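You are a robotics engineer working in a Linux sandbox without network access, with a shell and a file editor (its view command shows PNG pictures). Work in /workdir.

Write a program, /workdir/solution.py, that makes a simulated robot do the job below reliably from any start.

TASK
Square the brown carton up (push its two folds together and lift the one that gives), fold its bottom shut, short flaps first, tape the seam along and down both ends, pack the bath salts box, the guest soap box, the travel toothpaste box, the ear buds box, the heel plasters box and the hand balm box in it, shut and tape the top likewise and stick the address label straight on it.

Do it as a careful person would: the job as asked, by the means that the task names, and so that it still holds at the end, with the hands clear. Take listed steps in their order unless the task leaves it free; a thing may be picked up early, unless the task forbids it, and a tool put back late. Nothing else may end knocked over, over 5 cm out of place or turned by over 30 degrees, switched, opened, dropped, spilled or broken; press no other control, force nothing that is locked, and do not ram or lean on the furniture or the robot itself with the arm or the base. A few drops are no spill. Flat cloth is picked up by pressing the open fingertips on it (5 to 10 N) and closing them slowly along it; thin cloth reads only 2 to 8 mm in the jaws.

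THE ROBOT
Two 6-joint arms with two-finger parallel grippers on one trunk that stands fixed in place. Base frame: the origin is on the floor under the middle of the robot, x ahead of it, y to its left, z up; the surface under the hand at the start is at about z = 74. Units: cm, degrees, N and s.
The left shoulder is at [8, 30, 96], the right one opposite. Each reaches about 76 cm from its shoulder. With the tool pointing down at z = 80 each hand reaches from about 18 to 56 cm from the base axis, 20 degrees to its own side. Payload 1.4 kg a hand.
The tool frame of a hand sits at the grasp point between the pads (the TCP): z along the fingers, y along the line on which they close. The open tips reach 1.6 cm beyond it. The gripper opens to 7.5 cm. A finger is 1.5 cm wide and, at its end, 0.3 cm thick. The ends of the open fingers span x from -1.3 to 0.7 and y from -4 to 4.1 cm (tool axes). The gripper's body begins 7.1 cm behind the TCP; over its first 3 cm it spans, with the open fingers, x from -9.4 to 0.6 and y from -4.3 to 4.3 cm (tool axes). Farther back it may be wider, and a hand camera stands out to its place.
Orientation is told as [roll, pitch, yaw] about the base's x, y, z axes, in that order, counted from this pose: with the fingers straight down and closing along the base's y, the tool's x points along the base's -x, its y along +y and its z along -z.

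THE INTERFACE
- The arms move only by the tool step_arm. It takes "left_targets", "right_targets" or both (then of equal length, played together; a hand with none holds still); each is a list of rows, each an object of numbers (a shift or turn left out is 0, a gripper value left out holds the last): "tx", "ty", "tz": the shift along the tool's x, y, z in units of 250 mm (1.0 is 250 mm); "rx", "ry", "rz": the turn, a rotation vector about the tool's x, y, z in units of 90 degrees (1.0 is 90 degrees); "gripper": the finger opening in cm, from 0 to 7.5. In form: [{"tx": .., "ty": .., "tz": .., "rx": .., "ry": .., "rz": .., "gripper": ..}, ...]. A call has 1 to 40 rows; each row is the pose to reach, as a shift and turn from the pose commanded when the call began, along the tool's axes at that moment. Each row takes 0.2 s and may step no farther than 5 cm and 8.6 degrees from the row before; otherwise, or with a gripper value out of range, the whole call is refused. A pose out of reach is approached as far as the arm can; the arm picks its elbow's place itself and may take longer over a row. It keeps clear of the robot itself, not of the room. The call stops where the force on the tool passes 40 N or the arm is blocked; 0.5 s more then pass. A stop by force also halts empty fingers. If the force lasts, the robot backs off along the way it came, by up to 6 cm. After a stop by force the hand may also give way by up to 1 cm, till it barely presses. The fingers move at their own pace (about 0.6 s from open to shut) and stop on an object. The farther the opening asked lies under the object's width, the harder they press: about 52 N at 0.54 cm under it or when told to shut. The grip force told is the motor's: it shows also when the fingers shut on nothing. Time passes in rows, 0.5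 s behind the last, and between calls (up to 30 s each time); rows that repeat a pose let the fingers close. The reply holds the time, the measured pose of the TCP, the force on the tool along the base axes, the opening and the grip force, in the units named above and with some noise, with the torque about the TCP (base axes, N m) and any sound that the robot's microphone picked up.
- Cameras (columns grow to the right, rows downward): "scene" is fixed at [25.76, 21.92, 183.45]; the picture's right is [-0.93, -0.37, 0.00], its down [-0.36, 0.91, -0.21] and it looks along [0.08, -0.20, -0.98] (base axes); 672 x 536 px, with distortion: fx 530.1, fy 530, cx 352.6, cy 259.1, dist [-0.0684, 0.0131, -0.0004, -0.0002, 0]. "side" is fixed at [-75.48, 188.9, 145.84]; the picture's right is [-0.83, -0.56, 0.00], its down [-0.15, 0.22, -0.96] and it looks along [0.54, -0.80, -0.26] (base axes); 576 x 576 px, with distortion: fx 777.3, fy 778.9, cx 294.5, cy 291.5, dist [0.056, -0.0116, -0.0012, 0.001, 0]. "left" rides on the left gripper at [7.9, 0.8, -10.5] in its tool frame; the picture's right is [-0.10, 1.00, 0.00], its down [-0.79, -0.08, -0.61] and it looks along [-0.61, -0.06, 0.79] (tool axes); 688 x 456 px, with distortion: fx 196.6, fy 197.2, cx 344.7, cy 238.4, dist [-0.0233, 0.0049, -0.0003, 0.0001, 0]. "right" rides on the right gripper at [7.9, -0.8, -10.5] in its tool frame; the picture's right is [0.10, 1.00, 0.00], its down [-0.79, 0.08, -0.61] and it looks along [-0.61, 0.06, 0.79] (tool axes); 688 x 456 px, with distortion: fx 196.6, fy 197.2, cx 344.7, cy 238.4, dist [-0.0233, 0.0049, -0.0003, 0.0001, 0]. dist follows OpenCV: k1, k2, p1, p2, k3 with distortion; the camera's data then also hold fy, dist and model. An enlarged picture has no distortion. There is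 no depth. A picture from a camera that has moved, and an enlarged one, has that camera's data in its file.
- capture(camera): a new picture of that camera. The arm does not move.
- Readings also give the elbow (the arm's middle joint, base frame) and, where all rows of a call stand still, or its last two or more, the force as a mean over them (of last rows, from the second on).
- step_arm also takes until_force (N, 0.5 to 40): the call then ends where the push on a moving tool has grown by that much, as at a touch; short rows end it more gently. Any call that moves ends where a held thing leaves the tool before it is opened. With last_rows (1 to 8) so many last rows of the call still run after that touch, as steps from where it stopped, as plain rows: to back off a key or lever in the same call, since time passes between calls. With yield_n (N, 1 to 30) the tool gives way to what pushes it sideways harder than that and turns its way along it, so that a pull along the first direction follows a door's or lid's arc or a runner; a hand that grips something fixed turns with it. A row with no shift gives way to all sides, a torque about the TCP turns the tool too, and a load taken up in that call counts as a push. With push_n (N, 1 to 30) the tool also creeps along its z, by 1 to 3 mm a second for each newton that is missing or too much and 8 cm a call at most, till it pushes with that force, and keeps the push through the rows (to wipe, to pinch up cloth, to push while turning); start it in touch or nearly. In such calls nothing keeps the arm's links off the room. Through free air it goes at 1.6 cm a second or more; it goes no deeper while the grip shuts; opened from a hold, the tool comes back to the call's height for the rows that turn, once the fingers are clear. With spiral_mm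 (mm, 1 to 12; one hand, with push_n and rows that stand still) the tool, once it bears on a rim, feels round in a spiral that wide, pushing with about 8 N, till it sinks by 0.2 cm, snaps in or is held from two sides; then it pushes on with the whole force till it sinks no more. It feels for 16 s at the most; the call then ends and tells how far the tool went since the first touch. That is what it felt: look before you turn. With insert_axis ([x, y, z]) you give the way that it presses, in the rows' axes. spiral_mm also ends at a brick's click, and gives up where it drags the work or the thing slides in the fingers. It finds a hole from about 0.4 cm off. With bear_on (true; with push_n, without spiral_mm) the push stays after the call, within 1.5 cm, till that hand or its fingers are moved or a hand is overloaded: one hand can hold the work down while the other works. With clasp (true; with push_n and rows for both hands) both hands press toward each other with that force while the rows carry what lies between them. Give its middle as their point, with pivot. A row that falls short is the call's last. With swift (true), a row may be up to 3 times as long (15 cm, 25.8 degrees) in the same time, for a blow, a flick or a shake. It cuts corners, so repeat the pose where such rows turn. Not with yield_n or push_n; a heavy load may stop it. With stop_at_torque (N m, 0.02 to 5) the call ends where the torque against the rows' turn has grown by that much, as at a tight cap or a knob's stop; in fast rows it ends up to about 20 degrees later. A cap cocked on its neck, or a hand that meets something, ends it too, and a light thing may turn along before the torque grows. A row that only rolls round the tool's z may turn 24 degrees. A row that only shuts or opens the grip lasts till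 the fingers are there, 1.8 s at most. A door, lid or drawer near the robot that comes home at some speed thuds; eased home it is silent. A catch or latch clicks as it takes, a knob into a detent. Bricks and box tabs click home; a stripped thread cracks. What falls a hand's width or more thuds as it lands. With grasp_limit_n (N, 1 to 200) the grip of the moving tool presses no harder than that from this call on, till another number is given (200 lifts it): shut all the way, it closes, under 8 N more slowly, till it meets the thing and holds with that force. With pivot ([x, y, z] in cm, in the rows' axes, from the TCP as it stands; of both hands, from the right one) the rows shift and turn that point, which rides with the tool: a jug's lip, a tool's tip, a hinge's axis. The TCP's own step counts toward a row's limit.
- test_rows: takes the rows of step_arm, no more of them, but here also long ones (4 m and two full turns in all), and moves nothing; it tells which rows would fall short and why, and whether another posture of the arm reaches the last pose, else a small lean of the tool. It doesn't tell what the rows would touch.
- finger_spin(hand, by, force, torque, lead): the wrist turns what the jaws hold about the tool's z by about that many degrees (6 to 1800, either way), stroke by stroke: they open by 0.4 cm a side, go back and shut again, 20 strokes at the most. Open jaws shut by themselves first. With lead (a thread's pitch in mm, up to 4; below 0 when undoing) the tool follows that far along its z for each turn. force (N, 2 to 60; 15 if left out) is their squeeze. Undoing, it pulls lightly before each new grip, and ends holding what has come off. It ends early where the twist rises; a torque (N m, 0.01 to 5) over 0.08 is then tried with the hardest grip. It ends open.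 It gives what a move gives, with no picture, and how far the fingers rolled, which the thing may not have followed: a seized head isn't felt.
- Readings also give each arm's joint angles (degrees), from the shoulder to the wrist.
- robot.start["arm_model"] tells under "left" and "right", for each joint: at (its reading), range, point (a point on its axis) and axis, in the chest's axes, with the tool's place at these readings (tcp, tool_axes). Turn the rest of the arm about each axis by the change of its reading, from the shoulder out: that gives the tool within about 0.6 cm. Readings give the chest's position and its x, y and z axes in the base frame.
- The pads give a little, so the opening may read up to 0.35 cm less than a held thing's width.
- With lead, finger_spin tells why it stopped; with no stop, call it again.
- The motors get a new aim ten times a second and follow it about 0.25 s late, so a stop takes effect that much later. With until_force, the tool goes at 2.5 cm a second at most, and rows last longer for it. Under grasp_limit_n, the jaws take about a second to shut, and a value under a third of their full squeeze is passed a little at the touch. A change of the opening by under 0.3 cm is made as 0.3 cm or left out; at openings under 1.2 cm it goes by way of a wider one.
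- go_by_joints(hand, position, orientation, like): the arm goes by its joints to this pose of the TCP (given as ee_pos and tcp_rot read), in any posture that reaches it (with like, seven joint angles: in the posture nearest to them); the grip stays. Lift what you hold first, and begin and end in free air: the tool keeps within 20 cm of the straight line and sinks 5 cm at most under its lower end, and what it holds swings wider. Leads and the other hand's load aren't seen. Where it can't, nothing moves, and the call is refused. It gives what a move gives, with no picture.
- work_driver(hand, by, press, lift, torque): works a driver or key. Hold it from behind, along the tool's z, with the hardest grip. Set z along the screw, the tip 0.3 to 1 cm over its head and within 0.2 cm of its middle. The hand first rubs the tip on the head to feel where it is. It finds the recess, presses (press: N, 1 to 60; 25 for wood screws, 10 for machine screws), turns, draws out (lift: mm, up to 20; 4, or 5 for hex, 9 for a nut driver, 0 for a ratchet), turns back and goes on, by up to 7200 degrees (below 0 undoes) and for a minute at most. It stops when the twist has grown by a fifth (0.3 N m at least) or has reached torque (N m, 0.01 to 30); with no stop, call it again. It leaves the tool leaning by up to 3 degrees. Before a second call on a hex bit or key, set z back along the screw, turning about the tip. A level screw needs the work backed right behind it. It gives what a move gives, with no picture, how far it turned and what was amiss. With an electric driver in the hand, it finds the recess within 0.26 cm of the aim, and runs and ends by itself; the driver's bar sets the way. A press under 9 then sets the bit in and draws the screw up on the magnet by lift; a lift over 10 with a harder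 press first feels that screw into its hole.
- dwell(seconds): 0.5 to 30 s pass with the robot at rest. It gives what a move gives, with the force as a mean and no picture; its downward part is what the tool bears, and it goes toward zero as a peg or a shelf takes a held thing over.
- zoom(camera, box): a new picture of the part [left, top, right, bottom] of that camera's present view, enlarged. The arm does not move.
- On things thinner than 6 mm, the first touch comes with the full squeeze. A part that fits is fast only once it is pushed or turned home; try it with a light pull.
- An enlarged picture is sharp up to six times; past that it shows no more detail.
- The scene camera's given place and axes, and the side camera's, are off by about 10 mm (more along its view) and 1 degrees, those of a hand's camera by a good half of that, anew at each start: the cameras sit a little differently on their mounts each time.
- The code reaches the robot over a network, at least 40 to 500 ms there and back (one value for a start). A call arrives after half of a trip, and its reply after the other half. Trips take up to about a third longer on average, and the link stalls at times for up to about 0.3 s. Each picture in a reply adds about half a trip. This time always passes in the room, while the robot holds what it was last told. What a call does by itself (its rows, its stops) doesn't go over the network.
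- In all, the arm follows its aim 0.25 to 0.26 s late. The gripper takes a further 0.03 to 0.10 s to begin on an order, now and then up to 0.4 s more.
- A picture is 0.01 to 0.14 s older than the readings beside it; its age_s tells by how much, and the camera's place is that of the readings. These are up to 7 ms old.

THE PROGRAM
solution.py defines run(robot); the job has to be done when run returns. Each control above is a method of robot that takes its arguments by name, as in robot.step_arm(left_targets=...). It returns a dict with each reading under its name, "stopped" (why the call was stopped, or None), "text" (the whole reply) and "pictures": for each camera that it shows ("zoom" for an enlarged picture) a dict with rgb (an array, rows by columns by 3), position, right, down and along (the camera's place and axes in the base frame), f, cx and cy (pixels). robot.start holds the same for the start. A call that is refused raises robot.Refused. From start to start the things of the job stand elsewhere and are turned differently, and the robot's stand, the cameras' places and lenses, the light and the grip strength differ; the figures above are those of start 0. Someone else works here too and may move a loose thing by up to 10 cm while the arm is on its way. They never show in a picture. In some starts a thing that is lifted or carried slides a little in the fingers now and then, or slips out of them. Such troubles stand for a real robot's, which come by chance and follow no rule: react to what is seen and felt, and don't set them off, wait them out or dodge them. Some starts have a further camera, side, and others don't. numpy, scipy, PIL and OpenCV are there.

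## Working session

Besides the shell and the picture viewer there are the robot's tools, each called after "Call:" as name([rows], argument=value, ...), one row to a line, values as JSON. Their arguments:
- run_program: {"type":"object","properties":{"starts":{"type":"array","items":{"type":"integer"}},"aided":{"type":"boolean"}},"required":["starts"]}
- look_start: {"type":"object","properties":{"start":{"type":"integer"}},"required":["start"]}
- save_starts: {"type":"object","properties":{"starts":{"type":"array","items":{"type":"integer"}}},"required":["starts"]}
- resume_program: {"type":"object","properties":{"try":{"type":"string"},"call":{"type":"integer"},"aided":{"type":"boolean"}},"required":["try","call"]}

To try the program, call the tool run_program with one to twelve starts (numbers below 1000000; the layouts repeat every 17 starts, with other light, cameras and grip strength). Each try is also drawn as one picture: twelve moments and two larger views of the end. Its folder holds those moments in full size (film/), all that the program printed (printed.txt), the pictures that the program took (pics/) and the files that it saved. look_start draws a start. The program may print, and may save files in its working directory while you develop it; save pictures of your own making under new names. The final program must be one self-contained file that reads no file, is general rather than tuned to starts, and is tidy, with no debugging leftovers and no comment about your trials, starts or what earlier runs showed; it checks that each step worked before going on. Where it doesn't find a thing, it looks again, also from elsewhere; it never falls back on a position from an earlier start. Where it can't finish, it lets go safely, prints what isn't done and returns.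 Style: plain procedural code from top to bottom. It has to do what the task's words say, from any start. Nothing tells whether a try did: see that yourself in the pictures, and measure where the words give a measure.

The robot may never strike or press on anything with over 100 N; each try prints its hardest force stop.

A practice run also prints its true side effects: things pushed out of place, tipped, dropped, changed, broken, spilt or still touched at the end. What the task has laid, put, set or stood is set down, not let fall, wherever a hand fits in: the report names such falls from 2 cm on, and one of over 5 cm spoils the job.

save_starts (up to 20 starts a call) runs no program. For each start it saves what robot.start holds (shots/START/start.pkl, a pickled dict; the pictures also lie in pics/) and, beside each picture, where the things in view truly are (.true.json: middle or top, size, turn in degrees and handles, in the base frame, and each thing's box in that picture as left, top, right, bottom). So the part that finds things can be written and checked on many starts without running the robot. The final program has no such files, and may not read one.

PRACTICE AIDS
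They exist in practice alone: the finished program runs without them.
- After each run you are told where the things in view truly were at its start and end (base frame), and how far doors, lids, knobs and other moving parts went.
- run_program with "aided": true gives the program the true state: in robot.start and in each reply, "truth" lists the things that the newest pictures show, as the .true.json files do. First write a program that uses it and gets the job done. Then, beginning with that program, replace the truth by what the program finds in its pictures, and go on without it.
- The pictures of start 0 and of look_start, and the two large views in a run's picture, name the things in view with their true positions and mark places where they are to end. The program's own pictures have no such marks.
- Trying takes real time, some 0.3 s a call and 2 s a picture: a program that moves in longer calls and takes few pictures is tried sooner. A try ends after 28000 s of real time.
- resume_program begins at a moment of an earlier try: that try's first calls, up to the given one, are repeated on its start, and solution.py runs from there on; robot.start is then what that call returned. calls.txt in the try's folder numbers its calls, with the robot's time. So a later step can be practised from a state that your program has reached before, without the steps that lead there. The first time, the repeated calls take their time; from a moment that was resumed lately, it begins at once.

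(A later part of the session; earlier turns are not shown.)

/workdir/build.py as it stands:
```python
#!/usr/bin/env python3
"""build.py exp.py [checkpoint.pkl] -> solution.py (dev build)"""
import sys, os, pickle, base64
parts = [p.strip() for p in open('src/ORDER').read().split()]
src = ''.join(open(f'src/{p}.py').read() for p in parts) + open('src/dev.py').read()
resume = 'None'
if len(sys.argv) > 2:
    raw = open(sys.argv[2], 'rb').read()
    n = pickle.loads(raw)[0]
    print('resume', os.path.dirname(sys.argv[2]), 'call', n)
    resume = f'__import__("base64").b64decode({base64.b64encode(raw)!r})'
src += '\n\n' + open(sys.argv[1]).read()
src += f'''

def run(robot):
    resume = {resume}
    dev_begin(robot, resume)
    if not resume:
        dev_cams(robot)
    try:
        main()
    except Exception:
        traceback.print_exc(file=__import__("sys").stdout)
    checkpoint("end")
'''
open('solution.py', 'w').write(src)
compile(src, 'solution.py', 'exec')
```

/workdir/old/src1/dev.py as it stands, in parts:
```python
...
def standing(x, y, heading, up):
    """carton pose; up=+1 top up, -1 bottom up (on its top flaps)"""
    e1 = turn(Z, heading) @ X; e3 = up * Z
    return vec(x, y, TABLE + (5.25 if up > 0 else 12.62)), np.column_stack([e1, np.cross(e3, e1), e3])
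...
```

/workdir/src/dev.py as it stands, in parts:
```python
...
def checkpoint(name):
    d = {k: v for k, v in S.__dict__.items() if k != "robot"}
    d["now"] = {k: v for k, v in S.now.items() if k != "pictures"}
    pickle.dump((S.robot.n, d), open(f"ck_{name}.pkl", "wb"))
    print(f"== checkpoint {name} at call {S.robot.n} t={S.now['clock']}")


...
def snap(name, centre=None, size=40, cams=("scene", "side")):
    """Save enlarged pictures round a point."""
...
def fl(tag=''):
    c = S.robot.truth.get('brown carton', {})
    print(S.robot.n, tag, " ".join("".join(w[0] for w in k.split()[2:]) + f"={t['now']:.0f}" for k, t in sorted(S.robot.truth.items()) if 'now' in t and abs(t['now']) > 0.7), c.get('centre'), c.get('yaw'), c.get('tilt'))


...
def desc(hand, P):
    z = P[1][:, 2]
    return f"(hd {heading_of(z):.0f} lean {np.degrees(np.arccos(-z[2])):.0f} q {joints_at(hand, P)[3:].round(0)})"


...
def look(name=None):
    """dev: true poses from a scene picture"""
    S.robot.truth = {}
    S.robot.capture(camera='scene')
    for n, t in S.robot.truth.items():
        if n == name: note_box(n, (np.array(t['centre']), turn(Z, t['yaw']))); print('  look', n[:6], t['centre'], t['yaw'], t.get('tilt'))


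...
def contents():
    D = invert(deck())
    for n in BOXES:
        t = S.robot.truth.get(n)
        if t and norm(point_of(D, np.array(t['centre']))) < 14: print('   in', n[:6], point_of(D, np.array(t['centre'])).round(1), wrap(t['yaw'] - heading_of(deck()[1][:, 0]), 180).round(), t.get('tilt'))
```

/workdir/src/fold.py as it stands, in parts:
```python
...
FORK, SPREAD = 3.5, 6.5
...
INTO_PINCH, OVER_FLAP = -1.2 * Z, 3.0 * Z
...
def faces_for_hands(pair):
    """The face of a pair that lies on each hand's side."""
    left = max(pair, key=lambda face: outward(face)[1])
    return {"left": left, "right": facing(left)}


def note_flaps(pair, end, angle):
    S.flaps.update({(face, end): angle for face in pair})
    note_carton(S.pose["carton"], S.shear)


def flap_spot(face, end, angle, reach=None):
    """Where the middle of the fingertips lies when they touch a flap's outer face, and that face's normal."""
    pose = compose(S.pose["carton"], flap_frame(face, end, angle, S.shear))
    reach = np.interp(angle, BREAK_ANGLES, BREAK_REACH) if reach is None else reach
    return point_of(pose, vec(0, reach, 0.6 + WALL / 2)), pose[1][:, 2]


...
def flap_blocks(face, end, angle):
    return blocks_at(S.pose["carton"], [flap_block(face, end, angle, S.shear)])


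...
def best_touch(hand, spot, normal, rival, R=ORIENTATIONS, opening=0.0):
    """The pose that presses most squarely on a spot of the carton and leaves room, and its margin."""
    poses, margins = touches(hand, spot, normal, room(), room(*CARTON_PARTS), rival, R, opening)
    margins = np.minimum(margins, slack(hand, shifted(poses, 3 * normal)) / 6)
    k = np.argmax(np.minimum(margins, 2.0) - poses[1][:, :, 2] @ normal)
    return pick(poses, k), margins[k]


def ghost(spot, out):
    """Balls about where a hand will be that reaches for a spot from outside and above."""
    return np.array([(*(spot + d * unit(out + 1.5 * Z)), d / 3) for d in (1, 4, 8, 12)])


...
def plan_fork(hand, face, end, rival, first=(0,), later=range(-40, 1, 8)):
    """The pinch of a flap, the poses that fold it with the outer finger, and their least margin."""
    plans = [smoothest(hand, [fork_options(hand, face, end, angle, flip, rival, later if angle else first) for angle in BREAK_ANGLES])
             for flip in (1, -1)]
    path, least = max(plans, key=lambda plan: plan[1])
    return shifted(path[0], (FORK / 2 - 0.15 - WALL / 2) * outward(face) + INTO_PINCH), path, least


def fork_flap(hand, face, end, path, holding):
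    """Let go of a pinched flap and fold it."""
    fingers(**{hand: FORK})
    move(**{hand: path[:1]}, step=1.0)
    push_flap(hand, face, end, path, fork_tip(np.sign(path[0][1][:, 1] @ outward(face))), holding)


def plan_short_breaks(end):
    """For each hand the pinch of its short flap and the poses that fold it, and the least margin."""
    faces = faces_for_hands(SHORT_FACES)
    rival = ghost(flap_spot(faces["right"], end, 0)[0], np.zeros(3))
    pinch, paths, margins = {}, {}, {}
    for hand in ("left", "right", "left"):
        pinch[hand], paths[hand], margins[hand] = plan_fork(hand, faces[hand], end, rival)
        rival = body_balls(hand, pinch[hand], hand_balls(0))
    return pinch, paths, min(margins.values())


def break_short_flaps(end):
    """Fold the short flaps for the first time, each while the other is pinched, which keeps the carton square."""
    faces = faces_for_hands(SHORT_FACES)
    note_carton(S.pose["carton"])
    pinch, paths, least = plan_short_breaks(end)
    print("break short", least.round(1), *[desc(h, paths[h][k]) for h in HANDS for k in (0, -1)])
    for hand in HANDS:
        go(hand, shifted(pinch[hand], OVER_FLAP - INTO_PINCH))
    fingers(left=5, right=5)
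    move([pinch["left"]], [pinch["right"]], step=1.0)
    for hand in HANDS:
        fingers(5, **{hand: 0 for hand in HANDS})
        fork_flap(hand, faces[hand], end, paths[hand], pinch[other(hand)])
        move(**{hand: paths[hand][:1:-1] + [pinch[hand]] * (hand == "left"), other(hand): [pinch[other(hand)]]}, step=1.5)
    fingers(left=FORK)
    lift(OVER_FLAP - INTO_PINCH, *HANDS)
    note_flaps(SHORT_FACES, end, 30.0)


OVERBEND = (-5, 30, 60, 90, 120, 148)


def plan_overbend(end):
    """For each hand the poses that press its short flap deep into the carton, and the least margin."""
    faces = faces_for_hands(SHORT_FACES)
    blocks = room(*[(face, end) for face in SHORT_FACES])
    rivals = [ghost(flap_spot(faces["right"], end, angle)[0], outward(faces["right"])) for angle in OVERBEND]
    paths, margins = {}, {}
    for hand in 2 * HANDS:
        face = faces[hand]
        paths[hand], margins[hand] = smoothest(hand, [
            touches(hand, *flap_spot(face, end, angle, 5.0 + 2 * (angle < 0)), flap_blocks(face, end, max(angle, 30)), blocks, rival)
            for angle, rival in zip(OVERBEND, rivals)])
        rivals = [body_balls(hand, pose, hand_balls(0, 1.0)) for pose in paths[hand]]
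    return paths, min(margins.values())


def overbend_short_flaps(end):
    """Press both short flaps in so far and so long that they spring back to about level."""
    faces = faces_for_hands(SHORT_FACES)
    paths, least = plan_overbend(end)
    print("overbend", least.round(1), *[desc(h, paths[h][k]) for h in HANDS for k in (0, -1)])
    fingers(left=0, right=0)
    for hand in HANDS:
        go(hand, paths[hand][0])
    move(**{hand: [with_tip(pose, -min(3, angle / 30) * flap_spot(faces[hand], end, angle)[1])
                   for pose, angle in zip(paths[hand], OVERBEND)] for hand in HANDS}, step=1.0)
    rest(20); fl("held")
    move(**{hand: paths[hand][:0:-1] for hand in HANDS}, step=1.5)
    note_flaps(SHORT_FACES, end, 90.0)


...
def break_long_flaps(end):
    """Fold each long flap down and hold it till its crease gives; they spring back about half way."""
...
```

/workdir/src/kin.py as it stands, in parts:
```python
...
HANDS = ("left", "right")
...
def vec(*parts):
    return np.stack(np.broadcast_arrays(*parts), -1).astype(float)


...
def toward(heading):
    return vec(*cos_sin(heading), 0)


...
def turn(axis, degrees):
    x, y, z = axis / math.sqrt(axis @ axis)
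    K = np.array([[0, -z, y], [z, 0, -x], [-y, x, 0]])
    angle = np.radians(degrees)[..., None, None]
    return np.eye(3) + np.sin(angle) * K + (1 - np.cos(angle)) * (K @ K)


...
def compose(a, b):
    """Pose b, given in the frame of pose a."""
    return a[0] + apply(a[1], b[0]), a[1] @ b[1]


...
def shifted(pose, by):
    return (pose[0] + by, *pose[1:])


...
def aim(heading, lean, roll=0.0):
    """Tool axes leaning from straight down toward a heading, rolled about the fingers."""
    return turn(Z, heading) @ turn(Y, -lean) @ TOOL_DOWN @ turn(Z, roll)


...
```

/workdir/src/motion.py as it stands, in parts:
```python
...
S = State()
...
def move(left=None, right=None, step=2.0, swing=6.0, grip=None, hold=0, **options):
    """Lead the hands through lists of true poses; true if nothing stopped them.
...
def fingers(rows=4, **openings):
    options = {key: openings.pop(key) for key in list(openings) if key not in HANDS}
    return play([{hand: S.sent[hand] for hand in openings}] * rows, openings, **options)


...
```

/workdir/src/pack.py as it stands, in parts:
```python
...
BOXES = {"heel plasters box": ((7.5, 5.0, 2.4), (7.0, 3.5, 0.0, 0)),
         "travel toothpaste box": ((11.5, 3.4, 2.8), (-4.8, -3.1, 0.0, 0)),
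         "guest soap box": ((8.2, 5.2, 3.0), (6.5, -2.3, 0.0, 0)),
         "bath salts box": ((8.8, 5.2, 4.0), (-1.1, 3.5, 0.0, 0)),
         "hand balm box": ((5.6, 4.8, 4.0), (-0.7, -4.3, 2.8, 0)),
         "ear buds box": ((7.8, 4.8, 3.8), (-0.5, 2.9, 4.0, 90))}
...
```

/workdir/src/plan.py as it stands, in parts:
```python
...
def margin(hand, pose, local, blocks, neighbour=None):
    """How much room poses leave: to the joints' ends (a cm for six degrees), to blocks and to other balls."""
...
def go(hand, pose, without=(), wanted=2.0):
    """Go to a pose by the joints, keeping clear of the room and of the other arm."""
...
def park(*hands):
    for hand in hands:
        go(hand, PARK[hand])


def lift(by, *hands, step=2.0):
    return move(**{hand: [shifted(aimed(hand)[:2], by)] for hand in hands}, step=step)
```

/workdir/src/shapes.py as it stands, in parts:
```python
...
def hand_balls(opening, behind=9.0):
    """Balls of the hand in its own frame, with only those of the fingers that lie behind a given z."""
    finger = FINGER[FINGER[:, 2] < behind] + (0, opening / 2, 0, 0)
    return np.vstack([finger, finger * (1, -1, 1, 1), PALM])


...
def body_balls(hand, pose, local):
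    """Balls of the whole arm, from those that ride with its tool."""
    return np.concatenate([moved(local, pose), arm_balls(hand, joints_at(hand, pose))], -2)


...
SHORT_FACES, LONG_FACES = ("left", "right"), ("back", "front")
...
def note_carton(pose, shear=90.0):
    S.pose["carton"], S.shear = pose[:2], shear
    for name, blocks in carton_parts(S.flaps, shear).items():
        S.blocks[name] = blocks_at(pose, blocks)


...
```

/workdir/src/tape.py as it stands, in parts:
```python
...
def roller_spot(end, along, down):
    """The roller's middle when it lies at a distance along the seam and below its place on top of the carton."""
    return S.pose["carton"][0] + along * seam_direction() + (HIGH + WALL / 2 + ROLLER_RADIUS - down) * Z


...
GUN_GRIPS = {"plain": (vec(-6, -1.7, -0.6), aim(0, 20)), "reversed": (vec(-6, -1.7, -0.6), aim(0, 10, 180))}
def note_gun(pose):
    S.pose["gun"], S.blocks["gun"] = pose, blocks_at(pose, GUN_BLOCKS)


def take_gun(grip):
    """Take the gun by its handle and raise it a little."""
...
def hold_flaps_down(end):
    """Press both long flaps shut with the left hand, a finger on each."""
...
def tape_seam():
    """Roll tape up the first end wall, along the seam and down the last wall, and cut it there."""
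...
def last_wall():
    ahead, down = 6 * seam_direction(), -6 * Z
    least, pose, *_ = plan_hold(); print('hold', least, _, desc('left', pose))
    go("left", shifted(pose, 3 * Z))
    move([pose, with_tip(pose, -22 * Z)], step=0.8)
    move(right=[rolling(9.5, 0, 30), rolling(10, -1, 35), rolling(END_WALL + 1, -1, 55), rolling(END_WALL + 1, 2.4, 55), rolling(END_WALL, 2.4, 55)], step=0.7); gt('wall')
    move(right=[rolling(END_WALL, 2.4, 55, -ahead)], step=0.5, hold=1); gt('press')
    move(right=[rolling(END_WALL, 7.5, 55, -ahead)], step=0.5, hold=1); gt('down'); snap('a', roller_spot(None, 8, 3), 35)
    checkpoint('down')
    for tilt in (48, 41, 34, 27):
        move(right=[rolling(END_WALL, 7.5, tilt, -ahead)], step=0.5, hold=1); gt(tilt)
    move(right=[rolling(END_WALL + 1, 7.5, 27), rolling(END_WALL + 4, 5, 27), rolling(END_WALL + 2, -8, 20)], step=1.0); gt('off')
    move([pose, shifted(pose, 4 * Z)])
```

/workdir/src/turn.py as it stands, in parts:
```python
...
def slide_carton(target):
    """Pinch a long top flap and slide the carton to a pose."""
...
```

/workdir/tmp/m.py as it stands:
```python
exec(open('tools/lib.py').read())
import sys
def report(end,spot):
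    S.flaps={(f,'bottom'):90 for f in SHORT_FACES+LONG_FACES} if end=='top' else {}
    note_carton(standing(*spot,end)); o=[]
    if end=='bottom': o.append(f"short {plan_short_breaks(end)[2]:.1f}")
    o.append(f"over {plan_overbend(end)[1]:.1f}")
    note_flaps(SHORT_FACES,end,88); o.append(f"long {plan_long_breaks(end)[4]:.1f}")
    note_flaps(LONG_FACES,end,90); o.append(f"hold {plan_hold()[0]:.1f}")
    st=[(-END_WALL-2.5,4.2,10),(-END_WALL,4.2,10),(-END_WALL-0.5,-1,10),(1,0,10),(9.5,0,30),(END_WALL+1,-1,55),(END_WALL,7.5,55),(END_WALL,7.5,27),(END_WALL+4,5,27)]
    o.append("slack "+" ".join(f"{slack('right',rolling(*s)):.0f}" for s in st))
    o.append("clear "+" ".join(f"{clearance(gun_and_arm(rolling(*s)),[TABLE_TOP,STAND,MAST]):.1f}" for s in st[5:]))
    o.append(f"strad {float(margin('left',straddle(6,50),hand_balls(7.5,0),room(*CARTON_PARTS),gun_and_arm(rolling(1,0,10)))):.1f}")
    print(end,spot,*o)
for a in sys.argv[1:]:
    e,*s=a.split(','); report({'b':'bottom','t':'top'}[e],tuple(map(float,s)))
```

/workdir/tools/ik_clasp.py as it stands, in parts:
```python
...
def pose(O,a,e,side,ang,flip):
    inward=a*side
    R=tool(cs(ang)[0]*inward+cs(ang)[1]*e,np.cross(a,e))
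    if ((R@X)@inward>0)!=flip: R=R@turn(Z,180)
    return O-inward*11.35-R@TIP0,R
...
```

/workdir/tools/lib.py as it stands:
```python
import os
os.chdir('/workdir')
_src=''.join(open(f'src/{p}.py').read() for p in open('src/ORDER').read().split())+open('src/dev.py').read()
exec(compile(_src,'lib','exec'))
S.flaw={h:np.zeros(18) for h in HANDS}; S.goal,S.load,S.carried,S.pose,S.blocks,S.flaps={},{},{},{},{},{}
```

```bash
cd /workdir && grep -l "tape_seam" exp/*.py | tail -2 | xargs tail -n 30; grep -n "def main" -A14 exp/e3[3-6].py | head -70
```

```text
def main():
    true_carton(tag='start')
    park('right')
    drag_by_far_flap('bottom', standing(49,-7,-23,'bottom')); true_carton(tag='dragged')
    break_long_flaps('bottom'); true_carton(tag='broken')
    park('right')
    hold_flaps_down('bottom'); true_carton(tag='held')
    note_gun((vec(50.9,-45.2,76.9), turn(Z,5.0)))
    take_gun(GUN_GRIPS['plain'])
    turned=(vec(46,-50,76.9), turn(Z,62.0))
    lay_gun(GUN_GRIPS['plain'], turned)
    take_gun(GUN_GRIPS['reversed']); lift(8*Z,'right')
    GUN_GRIPS['reversed']=(vec(-6.5,-1.7,-1.5),GUN_GRIPS['reversed'][1])
    checkpoint('gun')
    tape_seam()
    park('left'); go('right',shifted(compose(turned,GUN_GRIPS['reversed']),10*Z))
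    true_carton(tag='taped'); snap('b', roller_spot(None, 0, 3), 35)
    checkpoint('taped')
exp/e33.py:1:def main():
exp/e33.py-2-    t=seam_direction(); E=LONG+1.2
exp/e33.py-3-    GUN_GRIPS['reversed']=(vec(-6.5,-1.7,-1.5),GUN_GRIPS['reversed'][1])
exp/e33.py-4-    move(right=[rolling(-E-2,4,10),rolling(-E,4,10)],step=0.6); gt('touch')
exp/e33.py-5-    move(right=[rolling(-E,4,10,3*t)],step=0.6,hold=4); gt('press')
exp/e33.py-6-    move(right=[rolling(-E,1.5,10,3*t+2*Z)],step=0.6,hold=1); gt('up')
exp/e33.py-7-    move(right=[rolling(-E,-1.5,10,3*Z)],step=0.6,hold=1); gt('above')
exp/e33.py-8-    move(right=[rolling(-9.5,-1.5,10,3*t)],step=0.6,hold=1); gt('over'); snap('1',roller_spot(None,-E,0),25,('scene',))
exp/e33.py-9-    move(right=[rolling(-9.5,0,10,3*t),rolling(-9.5,0,10,3*t-6*Z)],step=0.4,hold=1); gt('down')
exp/e33.py-10-    move(right=[rolling(-5,0,10,3*t-6*Z)],step=0.6,hold=1); gt('-5')
exp/e33.py-11-    move(right=[rolling(-1,0,10,3*t-6*Z)],step=0.6,hold=1); gt('-1'); snap('2',roller_spot(None,-6,0),30,('scene','side'))
exp/e33.py-12-    checkpoint('half')
exp/e33.py-13-    P=straddle(6,50)
exp/e33.py-14-    move([P,shifted(P,3*Z+3*t),shifted(P,6*Z+15*t)],step=1); gt('left off');  snap('3',roller_spot(None,-3,0),30,('scene','side'))
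exp/e33.py-15-    checkpoint('off')
--
exp/e34.py:1:def main():
exp/e34.py-2-    true_carton(tag='start')
exp/e34.py-3-    park('right')
exp/e34.py-4-    drag_by_far_flap('bottom', standing(49,-7,-23,'bottom')); true_carton(tag='dragged')
exp/e34.py-5-    break_long_flaps('bottom'); true_carton(tag='broken')
exp/e34.py-6-    park('right')
exp/e34.py-7-    hold_flaps_down('bottom'); true_carton(tag='held')
exp/e34.py-8-    note_gun((vec(50.9,-45.2,76.9), turn(Z,5.0)))
exp/e34.py-9-    take_gun(GUN_GRIPS['plain'])
exp/e34.py-10-    turned=(vec(46,-50,76.9), turn(Z,62.0))
exp/e34.py-11-    lay_gun(GUN_GRIPS['plain'], turned)
exp/e34.py-12-    take_gun(GUN_GRIPS['reversed']); lift(8*Z,'right')
exp/e34.py-13-    GUN_GRIPS['reversed']=(vec(-6.5,-1.7,-1.5),GUN_GRIPS['reversed'][1])
exp/e34.py-14-    checkpoint('gun')
exp/e34.py-15-    tape_seam()
--
exp/e35.py:5:def main():
exp/e35.py-6-    GUN_GRIPS['reversed']=(vec(-6.5,-1.7,-1.5),GUN_GRIPS['reversed'][1])
exp/e35.py-7-    least, pose, *_ = plan_hold(); print('hold', least, _, desc('left', pose))
exp/e35.py-8-    go("left", shifted(pose, 3 * Z))
exp/e35.py-9-    move([pose, with_tip(pose, -22 * Z)], step=0.8)
exp/e35.py-10-    print(np.round(arm_chain('left',joints_at('left',pose))[0],0).tolist())
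exp/e35.py-11-    P=[rolling(*s) for s in ((10,-1,35),(11,-1,40),(12,-1,45),(END_WALL+1,-1,55),(END_WALL,7,55))]
exp/e35.py-12-    print(tr('right',P)[:1200])
exp/e35.py-13-    move(right=[rolling(9.5, 0, 30), rolling(10, -1, 35), rolling(END_WALL + 1, -1, 55)], step=0.7); gt('wall')
exp/e35.py-14-    print([l for l in S.now['text'].split('\n') if not l.startswith(('left_','right_','chest'))][:6])
exp/e35.py-15-    snap('a', vec(15,0,100), 60)
--
exp/e36.py:1:def main():
exp/e36.py-2-    import re
exp/e36.py-3-    rng=np.random.default_rng(1); out=[]
exp/e36.py-4-    fingers(left=0,right=2.2)
exp/e36.py-5-    home={h:inverse(h,*S.sent[h]) for h in HANDS}
exp/e36.py-6-    def rnd(h):
exp/e36.py-7-        while True:
exp/e36.py-8-            p=rng.uniform((22,-22,84),(55,22,114)); R=ORIENTATIONS[rng.integers(len(ORIENTATIONS))]
exp/e36.py-9-            q=inverse(h,p,R)
exp/e36.py-10-            if joint_slack(q)>8 and clearance(body_balls(h,(p,R),hand_balls(1)),[STAND,TABLE_TOP])>2: return q
exp/e36.py-11-    loc={'left':hand_balls(0),'right':hand_balls(2.2)}
exp/e36.py-12-    dist=lambda ql,qr: apart(body_balls('left',forward('left',ql),loc['left']),body_balls('right',forward('right',qr),loc['right']))
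exp/e36.py-13-    away={'left':np.array([30,10,92,70,0,0.]),'right':np.array([-30,10,92,70,0,0.])}
exp/e36.py-14-    while len(out)<420:
exp/e36.py-15-        q={h:rnd(h) for h in HANDS}
```

```bash
cd /workdir && cat >> src/dev.py <<'EOF'


def sync_upright(tag=''):
    look(); t = S.robot.truth.get('brown carton')
    if not t: look(); S.robot.capture(camera='side'); t = S.robot.truth.get('brown carton')
    fl(tag)
    if t: note_carton(standing(*(np.array(t['centre']) - 7.675 * toward(t['yaw'] + 90))[:2], t['yaw'], 'top'), 90)
EOF
cat > exp/e47.py <<'EOF'
def main():
    for n in BOXES: S.blocks.pop(n,None)
    slide_carton(standing(50,-6,-25,'top'))
    go('left',(vec(35,28,102),aim(-10,30))); go('right',(vec(35,-28,102),aim(10,30)))
    sync_upright('slid'); contents()
    overbend_short_flaps('top')
    lift(5*Z,*HANDS)
    go('left',(vec(35,28,102),aim(-10,30))); go('right',(vec(35,-28,102),aim(10,30)))
    sync_upright('over'); contents(); checkpoint('over')
    break_long_flaps('top'); park('right'); sync_upright('long'); snap('a',S.pose['carton'][0],40); checkpoint('long')
EOF
python3 build.py exp/e47.py runs/068_start5/ck_end.pkl
```

```text
resume runs/068_start5 call 411
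```

Call:
resume_program(try="runs/068_start5", call=411, aided=true)

```text
start 5: the program ran to its end; ended at 1118 s after 81 calls; force stops 0; side effects: parcel front top is still touched; picture: runs/069_start5/film.png
truly, at the start (base frame, cm): brown carton middle [50.3, 3.5, 74.2], turned -90.0 degrees; bath salts box middle [52.3, 31.6, 76.0], turned -140.0 degrees; brown carton inside top [45.8, 3.5, 81.8], turned -90.0 degrees; guest soap box middle [43.6, 20.6, 75.5], turned 149.0 degrees; travel toothpaste box middle [70.2, 3.2, 75.4], turned -93.0 degrees; ear buds box middle [60.4, -30.4, 75.9], turned 28.0 degrees; heel plasters box middle [54.5, 46.1, 75.2], turned -149.0 degrees; hand balm box middle [46.7, -31.2, 76.0], turned -75.0 degrees; address label middle [69.8, 25.5, 81.5], turned -74.0 degrees; brown carton back bottom flap middle [41.3, -11.5, 75.1], turned to 0.0 degrees (shut 90.0, open 0.0); brown carton right bottom flap middle [41.7, -15.0, 74.4], turned to -0.0 degrees (shut 90.0, open 0.0); brown carton back wall middle [50.2, -11.5, 75.1], turned to 178.0 degrees (shut 90.0, open 0.0); brown carton front bottom flap middle [41.4, 3.5, 74.2], turned to 0.0 degrees (shut 90.0, open 0.0); brown carton left bottom flap middle [41.8, 7.0, 74.8], turned to 0.0 degrees (shut 90.0, open 0.0); brown carton left wall middle [50.3, 7.0, 74.8], turned to 2.0 degrees (shut 90.0, open 0.0); brown carton back top flap middle [59.1, -11.5, 75.1], turned to 0.0 degrees (shut 90.0, open 0.0)
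truly, at the end (base frame, cm): brown carton middle [42.8, 2.8, 84.0], turned -5.0 degrees; bath salts box middle [40.9, -2.7, 79.2], turned 0.0 degrees; brown carton inside top [42.3, -3.0, 77.2], turned -5.0 degrees; guest soap box middle [48.0, -8.6, 76.9], turned 175.0 degrees; travel toothpaste box middle [37.3, -6.6, 77.3], turned -180.0 degrees; ear buds box middle [42.9, -3.8, 82.9], turned 85.0 degrees; heel plasters box middle [49.2, -3.8, 78.4], turned -5.0 degrees; hand balm box middle [41.1, -9.2, 79.8], turned -4.0 degrees; address label middle [69.8, 25.5, 81.5], turned -74.0 degrees; brown carton front top flap middle [42.5, -0.3, 92.3], turned to 2.0 degrees (shut 90.0, open 0.0); brown carton right top flap middle [52.0, -8.1, 89.2], turned to 21.0 degrees (shut 90.0, open 0.0); brown carton left top flap middle [34.9, -5.5, 86.6], turned to 78.7 degrees (shut 90.0, open 0.0); brown carton right wall middle [53.6, -5.5, 81.4], turned to 87.9 degrees (shut 90.0, open 0.0); brown carton back top flap middle [41.6, -16.6, 85.8], turned to -36.9 degrees (shut 90.0, open 0.0); brown carton front bottom flap middle [42.6, 0.9, 77.9], turned to 90.0 degrees (shut 90.0, open 0.0); brown carton left wall middle [31.3, -3.5, 81.4], turned to 87.9 degrees (shut 90.0, open 0.0)
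truly, parts that move: brown carton back bottom flap turns from 90 (shut) to 0 (open) degrees: 0 at the start, 0 to 90.3 on the way, 90 at the end; brown carton right bottom flap turns from 90 (shut) to 0 (open) degrees: -0 at the start, -0 to 90 on the way, 89.8 at the end; brown carton back wall turns from 90 (shut) to 0 (open) degrees: 178 at the start, 92.1 to 178 on the way, 92.1 at the end; brown carton front bottom flap turns from 90 (shut) to 0 (open) degrees: 0 at the start, 0 to 90.2 on the way, 90 at the end; brown carton left bottom flap turns from 90 (shut) to 0 (open) degrees: 0 at the start, 0 to 91.2 on the way, 89.8 at the end; brown carton left wall turns from 90 (shut) to 0 (open) degrees: 2 at the start, 2 to 87.9 on the way, 87.9 at the end; brown carton back top flap turns from 90 (shut) to 0 (open) degrees: 0 at the start, -66.7 to 1.9 on the way, -36.9 at the end; brown carton right top flap turns from 90 (shut) to 0 (open) degrees: -0.1 at the start, -0.1 to 39.5 on the way, 21 at the end
slide left 7.6507813917927665 [-3.    7.67 11.1 ] (hd -65 lean 48 q [19. 22. 19.]) (hd -25 lean 48 q [ 7. -4. -5.])
416 carried fbf=90 ftf=-1 lbf=90 ltf=1 lw=87 [52.6, -0.5, 79.2] -28.0 90
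416 l tip=[51.3 0.6 89.5] lag=[ 0.4 1. -0.1] F=[ 4. -5. 1.] gap=0.26
  [call 417 text: left hand out of reach, approached as far as the arm can: row 1 (row 1: the arm can't take that pose from this posture; short by 0.0 cm and 3.0 degrees)]
422 slid bbf=90 bw=93 ftf=-1 ltf=1 lw=87 [52.6, -0.5, 79.2] -28.0 90
   in heel p [7.2 3.5 1.2] -1.0 0
   in travel [-4.5 -2.9  1.5] 0.0 5
   in guest  [ 6.4 -2.7  1.5] 1.0 0
   in bath s [-1.1  2.9  1.9] 2.0 3
   in hand b [-0.5 -5.   4.6] 0.0 7
   in ear bu [-0.4  3.1  5.8] -90.0 3
overbend 0.3 (hd -55 lean 24 q [43.  6. 29.]) (hd -83 lean 24 q [39. 19. 19.]) (hd 83 lean 60 q [ 63. -59. -76.]) (hd 83 lean 24 q [ 57. -22. -85.])
427 held fbf=90 ftf=-2 lbf=90 ltf=131 lw=87 rtf=40 rw=87 [50.8, -0.8, 79.2] -22.0 90
432 over bw=93 ftf=-1 ltf=79 rtf=21 rw=87 [47.0, 0.8, 79.2] -27.0 90
   in heel p [7.3 3.5 1.2] -1.0 0
   in travel [-4.6 -2.7  1.5] 0.0 5
   in guest  [ 6.4 -2.7  1.5] 1.0 0
   in bath s [-1.1  3.   1.9] 2.0 3
   in hand b [-0.5 -4.9  4.6] 0.0 7
   in ear bu [0.6 3.2 5.7] -83.0 3
== checkpoint over at call 432 t=1022.9
break long 2.0 (hd -27 lean 30 q [36. -3. -8.]) (hd -27 lean 30 q [ 31.  -7. -16.]) (hd 101 lean 20 q [ 68. -21.  40.]) (hd 101 lean 20 q [ 61. -20.  46.]) (hd 63 lean 60 q [-22. -45. -34.])
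466 back btf=2 bw=92 fbf=90 ftf=2 ltf=79 lw=88 rtf=21 [48.0, 2.2, 79.2] -27.0 90
490 long btf=-37 fbf=90 ftf=2 ltf=79 lw=88 rtf=21 rw=88 [42.8, 2.8, 84.0] -5.0 109
== checkpoint long at call 492 t=1117.3
== checkpoint end at call 492 t=1117.3
```

```bash
cd /workdir && sed -i "s/    if end=='bottom': o.append(f\"short/    o.append(f\"short/" tmp/m.py && python3 tmp/m.py t,43,-15,-65 t,43,-12,-62 t,44,-9,-60 t,44,-3,-60 t,48,-6,-25 t,42,-2,-75 t,42,0,-88 b,44,-2,-55 b,43,-15,-65 b,42,-2,-75 b,44,-9,-60| cut -c1-70
```

```text
top (43.0, -15.0, -65.0) short 2.3 over 0.6 long 0.1 hold -2.1 slack 3
top (43.0, -12.0, -62.0) short 2.2 over 0.4 long 0.6 hold -1.5 slack 4
top (44.0, -9.0, -60.0) short 2.7 over 0.1 long 0.4 hold -1.6 slack 44
top (44.0, -3.0, -60.0) short 1.8 over 0.1 long 1.1 hold -2.7 slack 45
top (48.0, -6.0, -25.0) short 1.8 over 0.2 long 2.0 hold 3.9 slack 32 
top (42.0, -2.0, -75.0) short 2.1 over 0.5 long -4.0 hold -5.2 slack 3
top (42.0, 0.0, -88.0) short 1.8 over 0.2 long -2.8 hold -5.7 slack 33
bottom (44.0, -2.0, -55.0) short 1.9 over -0.1 long 1.9 hold -2.9 slac
bottom (43.0, -15.0, -65.0) short 0.0 over 0.6 long 1.1 hold -3.7 slac
bottom (42.0, -2.0, -75.0) short 2.1 over 0.5 long 0.8 hold -5.8 slack
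bottom (44.0, -9.0, -60.0) short 1.2 over 0.1 long 1.7 hold -3.1 slack
```

```bash
cd /workdir && cat > exp/e47.py <<'EOF'
def main():
    for n in BOXES: S.blocks.pop(n,None)
    break_short_flaps('top'); fl('broken')
    overbend_short_flaps('top'); fl('back')
    lift(5*Z,*HANDS)
    go('left',(vec(35,28,102),aim(-10,30))); go('right',(vec(30,-45,102),aim(10,30)))
    sync_upright('over'); contents(); checkpoint('over')
    slide_carton(standing(50,-6,-25,'top'))
    go('left',(vec(35,28,102),aim(-10,30)))
    sync_upright('slid')
    break_long_flaps('top'); park('right'); sync_upright('long'); snap('a',S.pose['carton'][0],40); checkpoint('long')
EOF
python3 build.py exp/e47.py runs/068_start5/ck_end.pkl
```

```text
resume runs/068_start5 call 411
```

Call:
resume_program(try="runs/068_start5", call=411, aided=true)

```text
start 5: the program ran to its end; ended at 1160 s after 106 calls; force stops 0; side effects: parcel front top is still touched; picture: runs/070_start5/film.png
truly, at the start (base frame, cm): brown carton middle [50.3, 3.5, 74.2], turned -90.0 degrees; bath salts box middle [52.3, 31.6, 76.0], turned -140.0 degrees; brown carton inside top [45.8, 3.5, 81.8], turned -90.0 degrees; guest soap box middle [43.6, 20.6, 75.5], turned 149.0 degrees; travel toothpaste box middle [70.2, 3.2, 75.4], turned -93.0 degrees; ear buds box middle [60.4, -30.4, 75.9], turned 28.0 degrees; heel plasters box middle [54.5, 46.1, 75.2], turned -149.0 degrees; hand balm box middle [46.7, -31.2, 76.0], turned -75.0 degrees; address label middle [69.8, 25.5, 81.5], turned -74.0 degrees; brown carton back bottom flap middle [41.3, -11.5, 75.1], turned to 0.0 degrees (shut 90.0, open 0.0); brown carton right bottom flap middle [41.7, -15.0, 74.4], turned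 to -0.0 degrees (shut 90.0, open 0.0); brown carton back wall middle [50.2, -11.5, 75.1], turned to 178.0 degrees (shut 90.0, open 0.0); brown carton front bottom flap middle [41.4, 3.5, 74.2], turned to 0.0 degrees (shut 90.0, open 0.0); brown carton left bottom flap middle [41.8, 7.0, 74.8], turned to 0.0 degrees (shut 90.0, open 0.0); brown carton left wall middle [50.3, 7.0, 74.8], turned to 2.0 degrees (shut 90.0, open 0.0); brown carton back top flap middle [59.1, -11.5, 75.1], turned to 0.0 degrees (shut 90.0, open 0.0)
truly, at the end (base frame, cm): brown carton middle [46.6, 1.0, 83.6], turned -1.0 degrees; bath salts box middle [45.1, -4.4, 79.1], turned 5.0 degrees; brown carton inside top [46.4, -5.0, 77.0], turned -1.0 degrees; guest soap box middle [52.7, -10.3, 76.9], turned 178.0 degrees; travel toothpaste box middle [41.7, -8.7, 77.3], turned -174.0 degrees; ear buds box middle [47.1, -5.6, 82.7], turned 89.0 degrees; hand balm box middle [45.7, -11.2, 79.8], turned 0.0 degrees; address label middle [69.8, 25.5, 81.5], turned -74.0 degrees; brown carton front top flap middle [46.5, -1.8, 92.0], turned to 1.6 degrees (shut 90.0, open 0.0); brown carton right top flap middle [57.1, -9.2, 89.3], turned to 10.2 degrees (shut 90.0, open 0.0); brown carton left top flap middle [38.1, -8.3, 88.3], turned to 44.7 degrees (shut 90.0, open 0.0); brown carton right wall middle [57.8, -6.6, 81.3], turned to 87.8 degrees (shut 90.0, open 0.0); brown carton front bottom flap middle [46.5, -1.1, 77.6], turned to 89.9 degrees (shut 90.0, open 0.0); brown carton back top flap middle [46.6, -18.3, 86.0], turned to -35.8 degrees (shut 90.0, open 0.0); brown carton left wall middle [35.5, -6.1, 81.3], turned to 87.8 degrees (shut 90.0, open 0.0); brown carton back wall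 middle [46.7, -13.7, 78.9], turned to 92.2 degrees (shut 90.0, open 0.0)
truly, parts that move: brown carton back bottom flap turns from 90 (shut) to 0 (open) degrees: 0 at the start, 0 to 90.2 on the way, 90 at the end; brown carton right bottom flap turns from 90 (shut) to 0 (open) degrees: -0 at the start, -0 to 89.9 on the way, 89.7 at the end; brown carton back wall turns from 90 (shut) to 0 (open) degrees: 178 at the start, 92.2 to 178 on the way, 92.2 at the end; brown carton front bottom flap turns from 90 (shut) to 0 (open) degrees: 0 at the start, 0 to 90.2 on the way, 89.9 at the end; brown carton left bottom flap turns from 90 (shut) to 0 (open) degrees: 0 at the start, 0 to 89.9 on the way, 89.7 at the end; brown carton left wall turns from 90 (shut) to 0 (open) degrees: 2 at the start, 2 to 87.8 on the way, 87.8 at the end; brown carton back top flap turns from 90 (shut) to 0 (open) degrees: 0 at the start, -65.5 to 2.3 on the way, -35.8 at the end; brown carton right top flap turns from 90 (shut) to 0 (open) degrees: -0.1 at the start, -0.5 to 22.2 on the way, 10.2 at the end
break short 1.8 (hd 25 lean 30 q [ 72. -27. -76.]) (hd 8 lean 25 q [ 61. -20. -76.]) (hd 25 lean 30 q [ 33. -10. -16.]) (hd 25 lean 30 q [19. -6. -8.])
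441 broken bw=93 ltf=52 lw=87 rtf=2 rw=87 [48.0, -7.6, 79.2] -69.0 90
overbend 0.6 (hd -55 lean 24 q [45.  6. 14.]) (hd -51 lean 12 q [55.  3. 12.]) (hd 80 lean 36 q [ 69. -36. -63.]) (hd 55 lean 24 q [ 29. -18. -49.])
446 held bw=93 ltf=95 lw=87 rtf=22 rw=87 [47.9, -7.6, 79.2] -69.0 90
447 back bw=93 ltf=45 lw=87 rtf=10 rw=87 [47.7, -7.2, 79.2] -69.0 90
451 over bw=93 ltf=45 lw=87 rtf=10 rw=87 [47.7, -7.2, 79.2] -69.0 90
   in heel p [7.2 3.6 1.2] -1.0 0
   in travel [-4.5 -2.7  1.5] 0.0 5
   in guest  [ 6.3 -2.6  1.5] 1.0 0
   in bath s [-1.1  3.1  1.9] 2.0 3
   in hand b [-0.5 -4.9  4.6] 0.0 8
   in ear bu [0.8 3.4 5.7] 89.0 3
== checkpoint over at call 451 t=1044.3
slide left 9.887183637938918 [-3.    7.67 11.1 ] (hd -69 lean 48 q [16. 27. 25.]) (hd -25 lean 48 q [ 7. -4. -5.])
456 carried bw=93 fbf=90 lbf=90 ltf=45 lw=87 rtf=10 [52.3, -0.3, 79.2] -29.0 90
456 l tip=[51.  0.8 89.4] lag=[ 0.7 0.8 -0. ] F=[-0. 1. 0.] gap=0.26
460 slid bw=93 lbf=90 ltf=45 lw=87 [52.3, -0.3, 79.2] -29.0 90
break long 2.0 (hd -29 lean 36 q [31. -1. -4.]) (hd -29 lean 36 q [ 26.  -6. -10.]) (hd 82 lean 17 q [ 67. -17.  42.]) (hd 82 lean 17 q [ 62. -16.  48.]) (hd 61 lean 60 q [-18. -45. -34.])
491 back btf=2 bw=93 fbf=90 ftf=1 ltf=45 lw=87 rtf=10 [53.4, 1.2, 79.2] -29.0 90
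515 long btf=-36 fbf=90 ftf=2 ltf=45 lw=88 rtf=10 rw=88 [46.6, 1.0, 83.6] -1.0 108
== checkpoint long at call 517 t=1159.9
== checkpoint end at call 517 t=1159.9
```

```bash
cd /workdir && python3 - <<'EOF'
s=open('src/fold.py').read()
a=s.index('def plan_short_breaks'); b=s.index('OVERBEND = (')
s=s[:a]+'''def plan_short_breaks(end):
    """The right hand's pinch of its short flap, each hand's poses that fold its flap, and the least margin."""
    faces = faces_for_hands(SHORT_FACES)
    rival = ghost(flap_spot(faces["right"], end, 0)[0], np.zeros(3))
    pinch, paths, margins = {}, {}, {}
    for hand in ("left", "right", "left"):
        pinch[hand], paths[hand], margins[hand] = plan_fork(hand, faces[hand], end, rival)
        rival = body_balls(hand, pinch[hand], hand_balls(0))
    return pinch["right"], paths, min(margins.values())


def break_short_flaps(end):
    """Fold the short flaps for the first time: the left one while the right one is pinched, which keeps the
    carton square, and the right one while the left hand backs the end wall."""
    faces = faces_for_hands(SHORT_FACES)
    pinch, paths, least = plan_short_breaks(end)
    print("break short", least.round(1), *[desc(h, paths[h][k]) for h in HANDS for k in (0, -1)])
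    stop, out = flap_spot(faces["left"], end, 0, -0.9)
    fingers(left=FORK, right=5)
    go("left", shifted(paths["left"][0], OVER_FLAP + out))
    go("right", shifted(pinch, OVER_FLAP - INTO_PINCH))
    move([shifted(paths["left"][0], out)], [pinch], step=1.0)
    fingers(5, right=0)
    fork_flap("left", faces["left"], end, paths["left"], pinch); fl('left')
    move(paths["left"][:2:-1] + [shifted(paths["left"][3], 3 * Z)], [pinch], step=1.5)
    note_flaps([faces["left"]], end, 45.0)
    backing, also = best_touch("left", stop, out, np.vstack([body_balls("right", pose, hand_balls(FORK)) for pose in paths["right"]]))
    print("backing", also, desc("left", backing))
    fingers(left=0)
    go("left", shifted(backing, 2.5 * out))
    move([backing], step=0.8)
    fork_flap("right", faces["right"], end, paths["right"], backing); fl('right')
    move([backing, shifted(backing, 2.5 * out)], paths["right"][:2:-1] + [shifted(paths["right"][3], 3 * Z)], step=1.5)
    note_flaps([faces["right"]], end, 45.0)


'''+s[b:]
s=s.replace("OVERBEND = (-5, 30, 60, 90, 120, 148)","OVERBEND = (20, 55, 90, 120, 148)").replace("flap_spot(face, end, angle, 5.0 + 2 * (angle < 0)), flap_blocks(face, end, max(angle, 30))","flap_spot(face, end, angle, 5.0 + (angle < 60)), flap_blocks(face, end, max(angle, 40))")
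s=s.replace("move(**{hand: paths[hand][:0:-1] for hand in HANDS}, step=1.5)\n    note_flaps(SHORT_FACES, end, 90.0)","move(**{hand: paths[hand][::-1] for hand in HANDS}, step=1.5)\n    note_flaps(SHORT_FACES, end, 90.0)")
open('src/fold.py','w').write(s)
s=open('exp/e47.py').read()
s=s.replace("fl('broken')","sync_upright('broken')").replace("    lift(5*Z,*HANDS)\n","").replace("checkpoint('over')","checkpoint('over')\n    if min(t['now'] for k,t in S.robot.truth.items() if k.endswith(('left top flap','right top flap')))<70: return")
open('exp/e47.py','w').write(s)
EOF
python3 build.py exp/e47.py runs/068_start5/ck_end.pkl
```

```text
resume runs/068_start5 call 411
```

Call:
resume_program(try="runs/068_start5", call=411, aided=true)

```text
start 5: the program ran to its end; ended at 1155 s after 89 calls; force stops 0; side effects: none; picture: runs/071_start5/film.png
truly, at the start (base frame, cm): brown carton middle [50.3, 3.5, 74.2], turned -90.0 degrees; bath salts box middle [52.3, 31.6, 76.0], turned -140.0 degrees; brown carton inside top [45.8, 3.5, 81.8], turned -90.0 degrees; guest soap box middle [43.6, 20.6, 75.5], turned 149.0 degrees; travel toothpaste box middle [70.2, 3.2, 75.4], turned -93.0 degrees; ear buds box middle [60.4, -30.4, 75.9], turned 28.0 degrees; heel plasters box middle [54.5, 46.1, 75.2], turned -149.0 degrees; hand balm box middle [46.7, -31.2, 76.0], turned -75.0 degrees; address label middle [69.8, 25.5, 81.5], turned -74.0 degrees; brown carton back bottom flap middle [41.3, -11.5, 75.1], turned to 0.0 degrees (shut 90.0, open 0.0); brown carton right bottom flap middle [41.7, -15.0, 74.4], turned to -0.0 degrees (shut 90.0, open 0.0); brown carton back wall middle [50.2, -11.5, 75.1], turned to 178.0 degrees (shut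 90.0, open 0.0); brown carton front bottom flap middle [41.4, 3.5, 74.2], turned to 0.0 degrees (shut 90.0, open 0.0); brown carton left bottom flap middle [41.8, 7.0, 74.8], turned to 0.0 degrees (shut 90.0, open 0.0); brown carton left wall middle [50.3, 7.0, 74.8], turned to 2.0 degrees (shut 90.0, open 0.0); brown carton back top flap middle [59.1, -11.5, 75.1], turned to 0.0 degrees (shut 90.0, open 0.0)
truly, at the end (base frame, cm): brown carton middle [52.6, -0.4, 79.2], turned -27.0 degrees; bath salts box middle [49.4, -4.3, 76.6], turned -25.0 degrees; guest soap box middle [53.6, -12.6, 76.2], turned 155.0 degrees; ear buds box middle [50.1, -4.4, 80.4], turned 63.0 degrees; hand balm box middle [46.5, -11.4, 79.3], turned -27.0 degrees; address label middle [69.8, 25.5, 81.5], turned -74.0 degrees; brown carton front top flap middle [51.7, -2.2, 87.5], turned to 32.5 degrees (shut 90.0, open 0.0); brown carton back top flap middle [47.5, -11.6, 86.6], turned to 53.2 degrees (shut 90.0, open 0.0); brown carton left top flap middle [42.9, -3.8, 84.0], turned to 88.3 degrees (shut 90.0, open 0.0); brown carton right top flap middle [55.9, -10.9, 84.0], turned to 88.8 degrees (shut 90.0, open 0.0); brown carton left wall middle [39.5, -2.2, 79.2], turned to 87.4 degrees (shut 90.0, open 0.0); brown carton back wall middle [46.1, -14.3, 79.2], turned to 92.6 degrees (shut 90.0, open 0.0); brown carton right wall middle [59.3, -12.5, 79.2], turned to 87.4 degrees (shut 90.0, open 0.0); brown carton front bottom flap middle [50.9, -3.8, 74.2], turned to 90.0 degrees (shut 90.0, open 0.0); brown carton right bottom flap middle [55.9, -10.9, 74.5], turned to 89.7 degrees (shut 90.0, open 0.0); packing leaflet middle [87.8, -11.0, 87.3], turned -87.0 degrees
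truly, parts that move: brown carton back bottom flap turns from 90 (shut) to 0 (open) degrees: 0 at the start, 0 to 90.2 on the way, 90 at the end; brown carton right bottom flap turns from 90 (shut) to 0 (open) degrees: -0 at the start, -0 to 89.9 on the way, 89.7 at the end; brown carton back wall turns from 90 (shut) to 0 (open) degrees: 178 at the start, 92.4 to 178 on the way, 92.6 at the end; brown carton front bottom flap turns from 90 (shut) to 0 (open) degrees: 0 at the start, 0 to 90.2 on the way, 90 at the end; brown carton left bottom flap turns from 90 (shut) to 0 (open) degrees: 0 at the start, 0 to 89.9 on the way, 89.7 at the end; brown carton left wall turns from 90 (shut) to 0 (open) degrees: 2 at the start, 2 to 87.6 on the way, 87.4 at the end; brown carton back top flap turns from 90 (shut) to 0 (open) degrees: 0 at the start, 0 to 90.3 on the way, 53.2 at the end; brown carton right top flap turns from 90 (shut) to 0 (open) degrees: -0.1 at the start, -0.3 to 143.5 on the way, 88.8 at the end
break short 1.8 (hd 25 lean 30 q [ 72. -27. -76.]) (hd 8 lean 25 q [ 61. -20. -76.]) (hd 25 lean 30 q [ 33. -10. -16.]) (hd 25 lean 30 q [19. -6. -8.])
425 left bw=93 lbf=90 ltf=105 lw=87 rw=87 [50.7, -11.2, 79.2] -68.0 90
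backing 3.358459243761928 (hd -62 lean 72 q [-64.  30. -52.])
439 right bw=93 lbf=90 ltf=53 lw=87 rtf=99 rw=87 [50.6, -11.3, 79.2] -68.0 90
441 broken bw=93 lbf=90 ltf=53 lw=87 rtf=50 rw=87 [50.6, -11.3, 79.2] -68.0 90
overbend 0.6 (hd -51 lean 12 q [69.  3. 27.]) (hd -51 lean 12 q [55.  3. 13.]) (hd 80 lean 36 q [ 63. -36. -45.]) (hd 55 lean 24 q [ 29. -18. -49.])
447 held bbf=90 bw=93 lbf=90 ltf=132 lw=87 rbf=90 rtf=144 rw=87 [50.6, -11.3, 79.2] -68.0 90
448 back lbf=90 ltf=80 lw=87 rbf=90 rtf=87 rw=87 [50.6, -11.3, 79.2] -68.0 90
451 over bw=93 ltf=80 lw=87 rbf=90 rtf=87 rw=87 [50.6, -11.3, 79.2] -68.0 90
   in heel p [7.2 3.4 1.2] -1.0 0
   in travel [-4.5 -3.   1.5] 2.0 5
   in guest  [ 6.4 -2.8  1.5] 2.0 0
   in bath s [-1.1  2.7  1.9] 3.0 3
   in hand b [-0.5 -5.   4.6] 0.0 7
   in ear bu [-0.4  2.9  5.7] -90.0 3
== checkpoint over at call 451 t=1055.5
slide left 9.762956848125398 [-3.    7.67 11.1 ] (hd -68 lean 54 q [10. 28. 21.]) (hd -25 lean 54 q [-5. -5. -5.])
456 carried bw=93 fbf=90 ftf=-1 lbf=90 ltf=80 lw=87 rtf=87 [52.6, -0.4, 79.2] -27.0 90
456 l tip=[51.5 0.6 89.8] lag=[ 0.3 1. -0.3] F=[ 4. -4. 0.] gap=0.26
460 slid bw=93 ftf=-1 lbf=90 ltf=80 lw=87 [52.6, -0.4, 79.2] -27.0 90
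break long 2.0 (hd -27 lean 42 q [20. -3. -5.]) (hd -27 lean 42 q [ 15.  -8. -12.]) (hd 63 lean 16 q [ 62. -13.  42.]) (hd 63 lean 16 q [ 56. -12.  48.]) (hd 63 lean 60 q [-14. -47. -38.])
484 back bbf=90 btf=53 bw=93 fbf=90 ftf=1 ltf=87 lw=87 rtf=89 [52.7, -0.4, 79.2] -28.0 90
498 long bbf=90 btf=53 bw=93 fbf=90 ftf=32 lbf=90 ltf=88 lw=87 rtf=89 rw=87 [52.6, -0.4, 79.2] -27.0 90
== checkpoint long at call 500 t=1154.5
== checkpoint end at call 500 t=1154.5
```

```bash
cd /workdir && sed -i 's/rolling(END_WALL, 7.5,/rolling(END_WALL, 7.2,/g; s/rolling(END_WALL + 1, 7.5, 27)/rolling(END_WALL + 1, 7.2, 27)/' src/tape.py && cat > exp/e48.py <<'EOF'
def main():
    hold_flaps_down('top'); sync_upright('held')
    turned=(vec(45.7,-49.8,76.9), turn(Z,62.0)); note_gun(turned)
    GUN_GRIPS['reversed']=(vec(-6,-1.7,-0.6),GUN_GRIPS['reversed'][1])
    take_gun(GUN_GRIPS['reversed']); lift(8*Z,'right')
    GUN_GRIPS['reversed']=(vec(-6.5,-1.7,-1.5),GUN_GRIPS['reversed'][1])
    checkpoint('gun')
    tape_seam()
    park('left'); go('right',shifted(compose(turned,GUN_GRIPS['reversed']),10*Z))
    sync_upright('taped'); snap('b', roller_spot(None, 0, 3), 35)
    checkpoint('taped')
EOF
python3 build.py exp/e48.py runs/071_start5/ck_long.pkl
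```

```text
resume runs/071_start5 call 500
```

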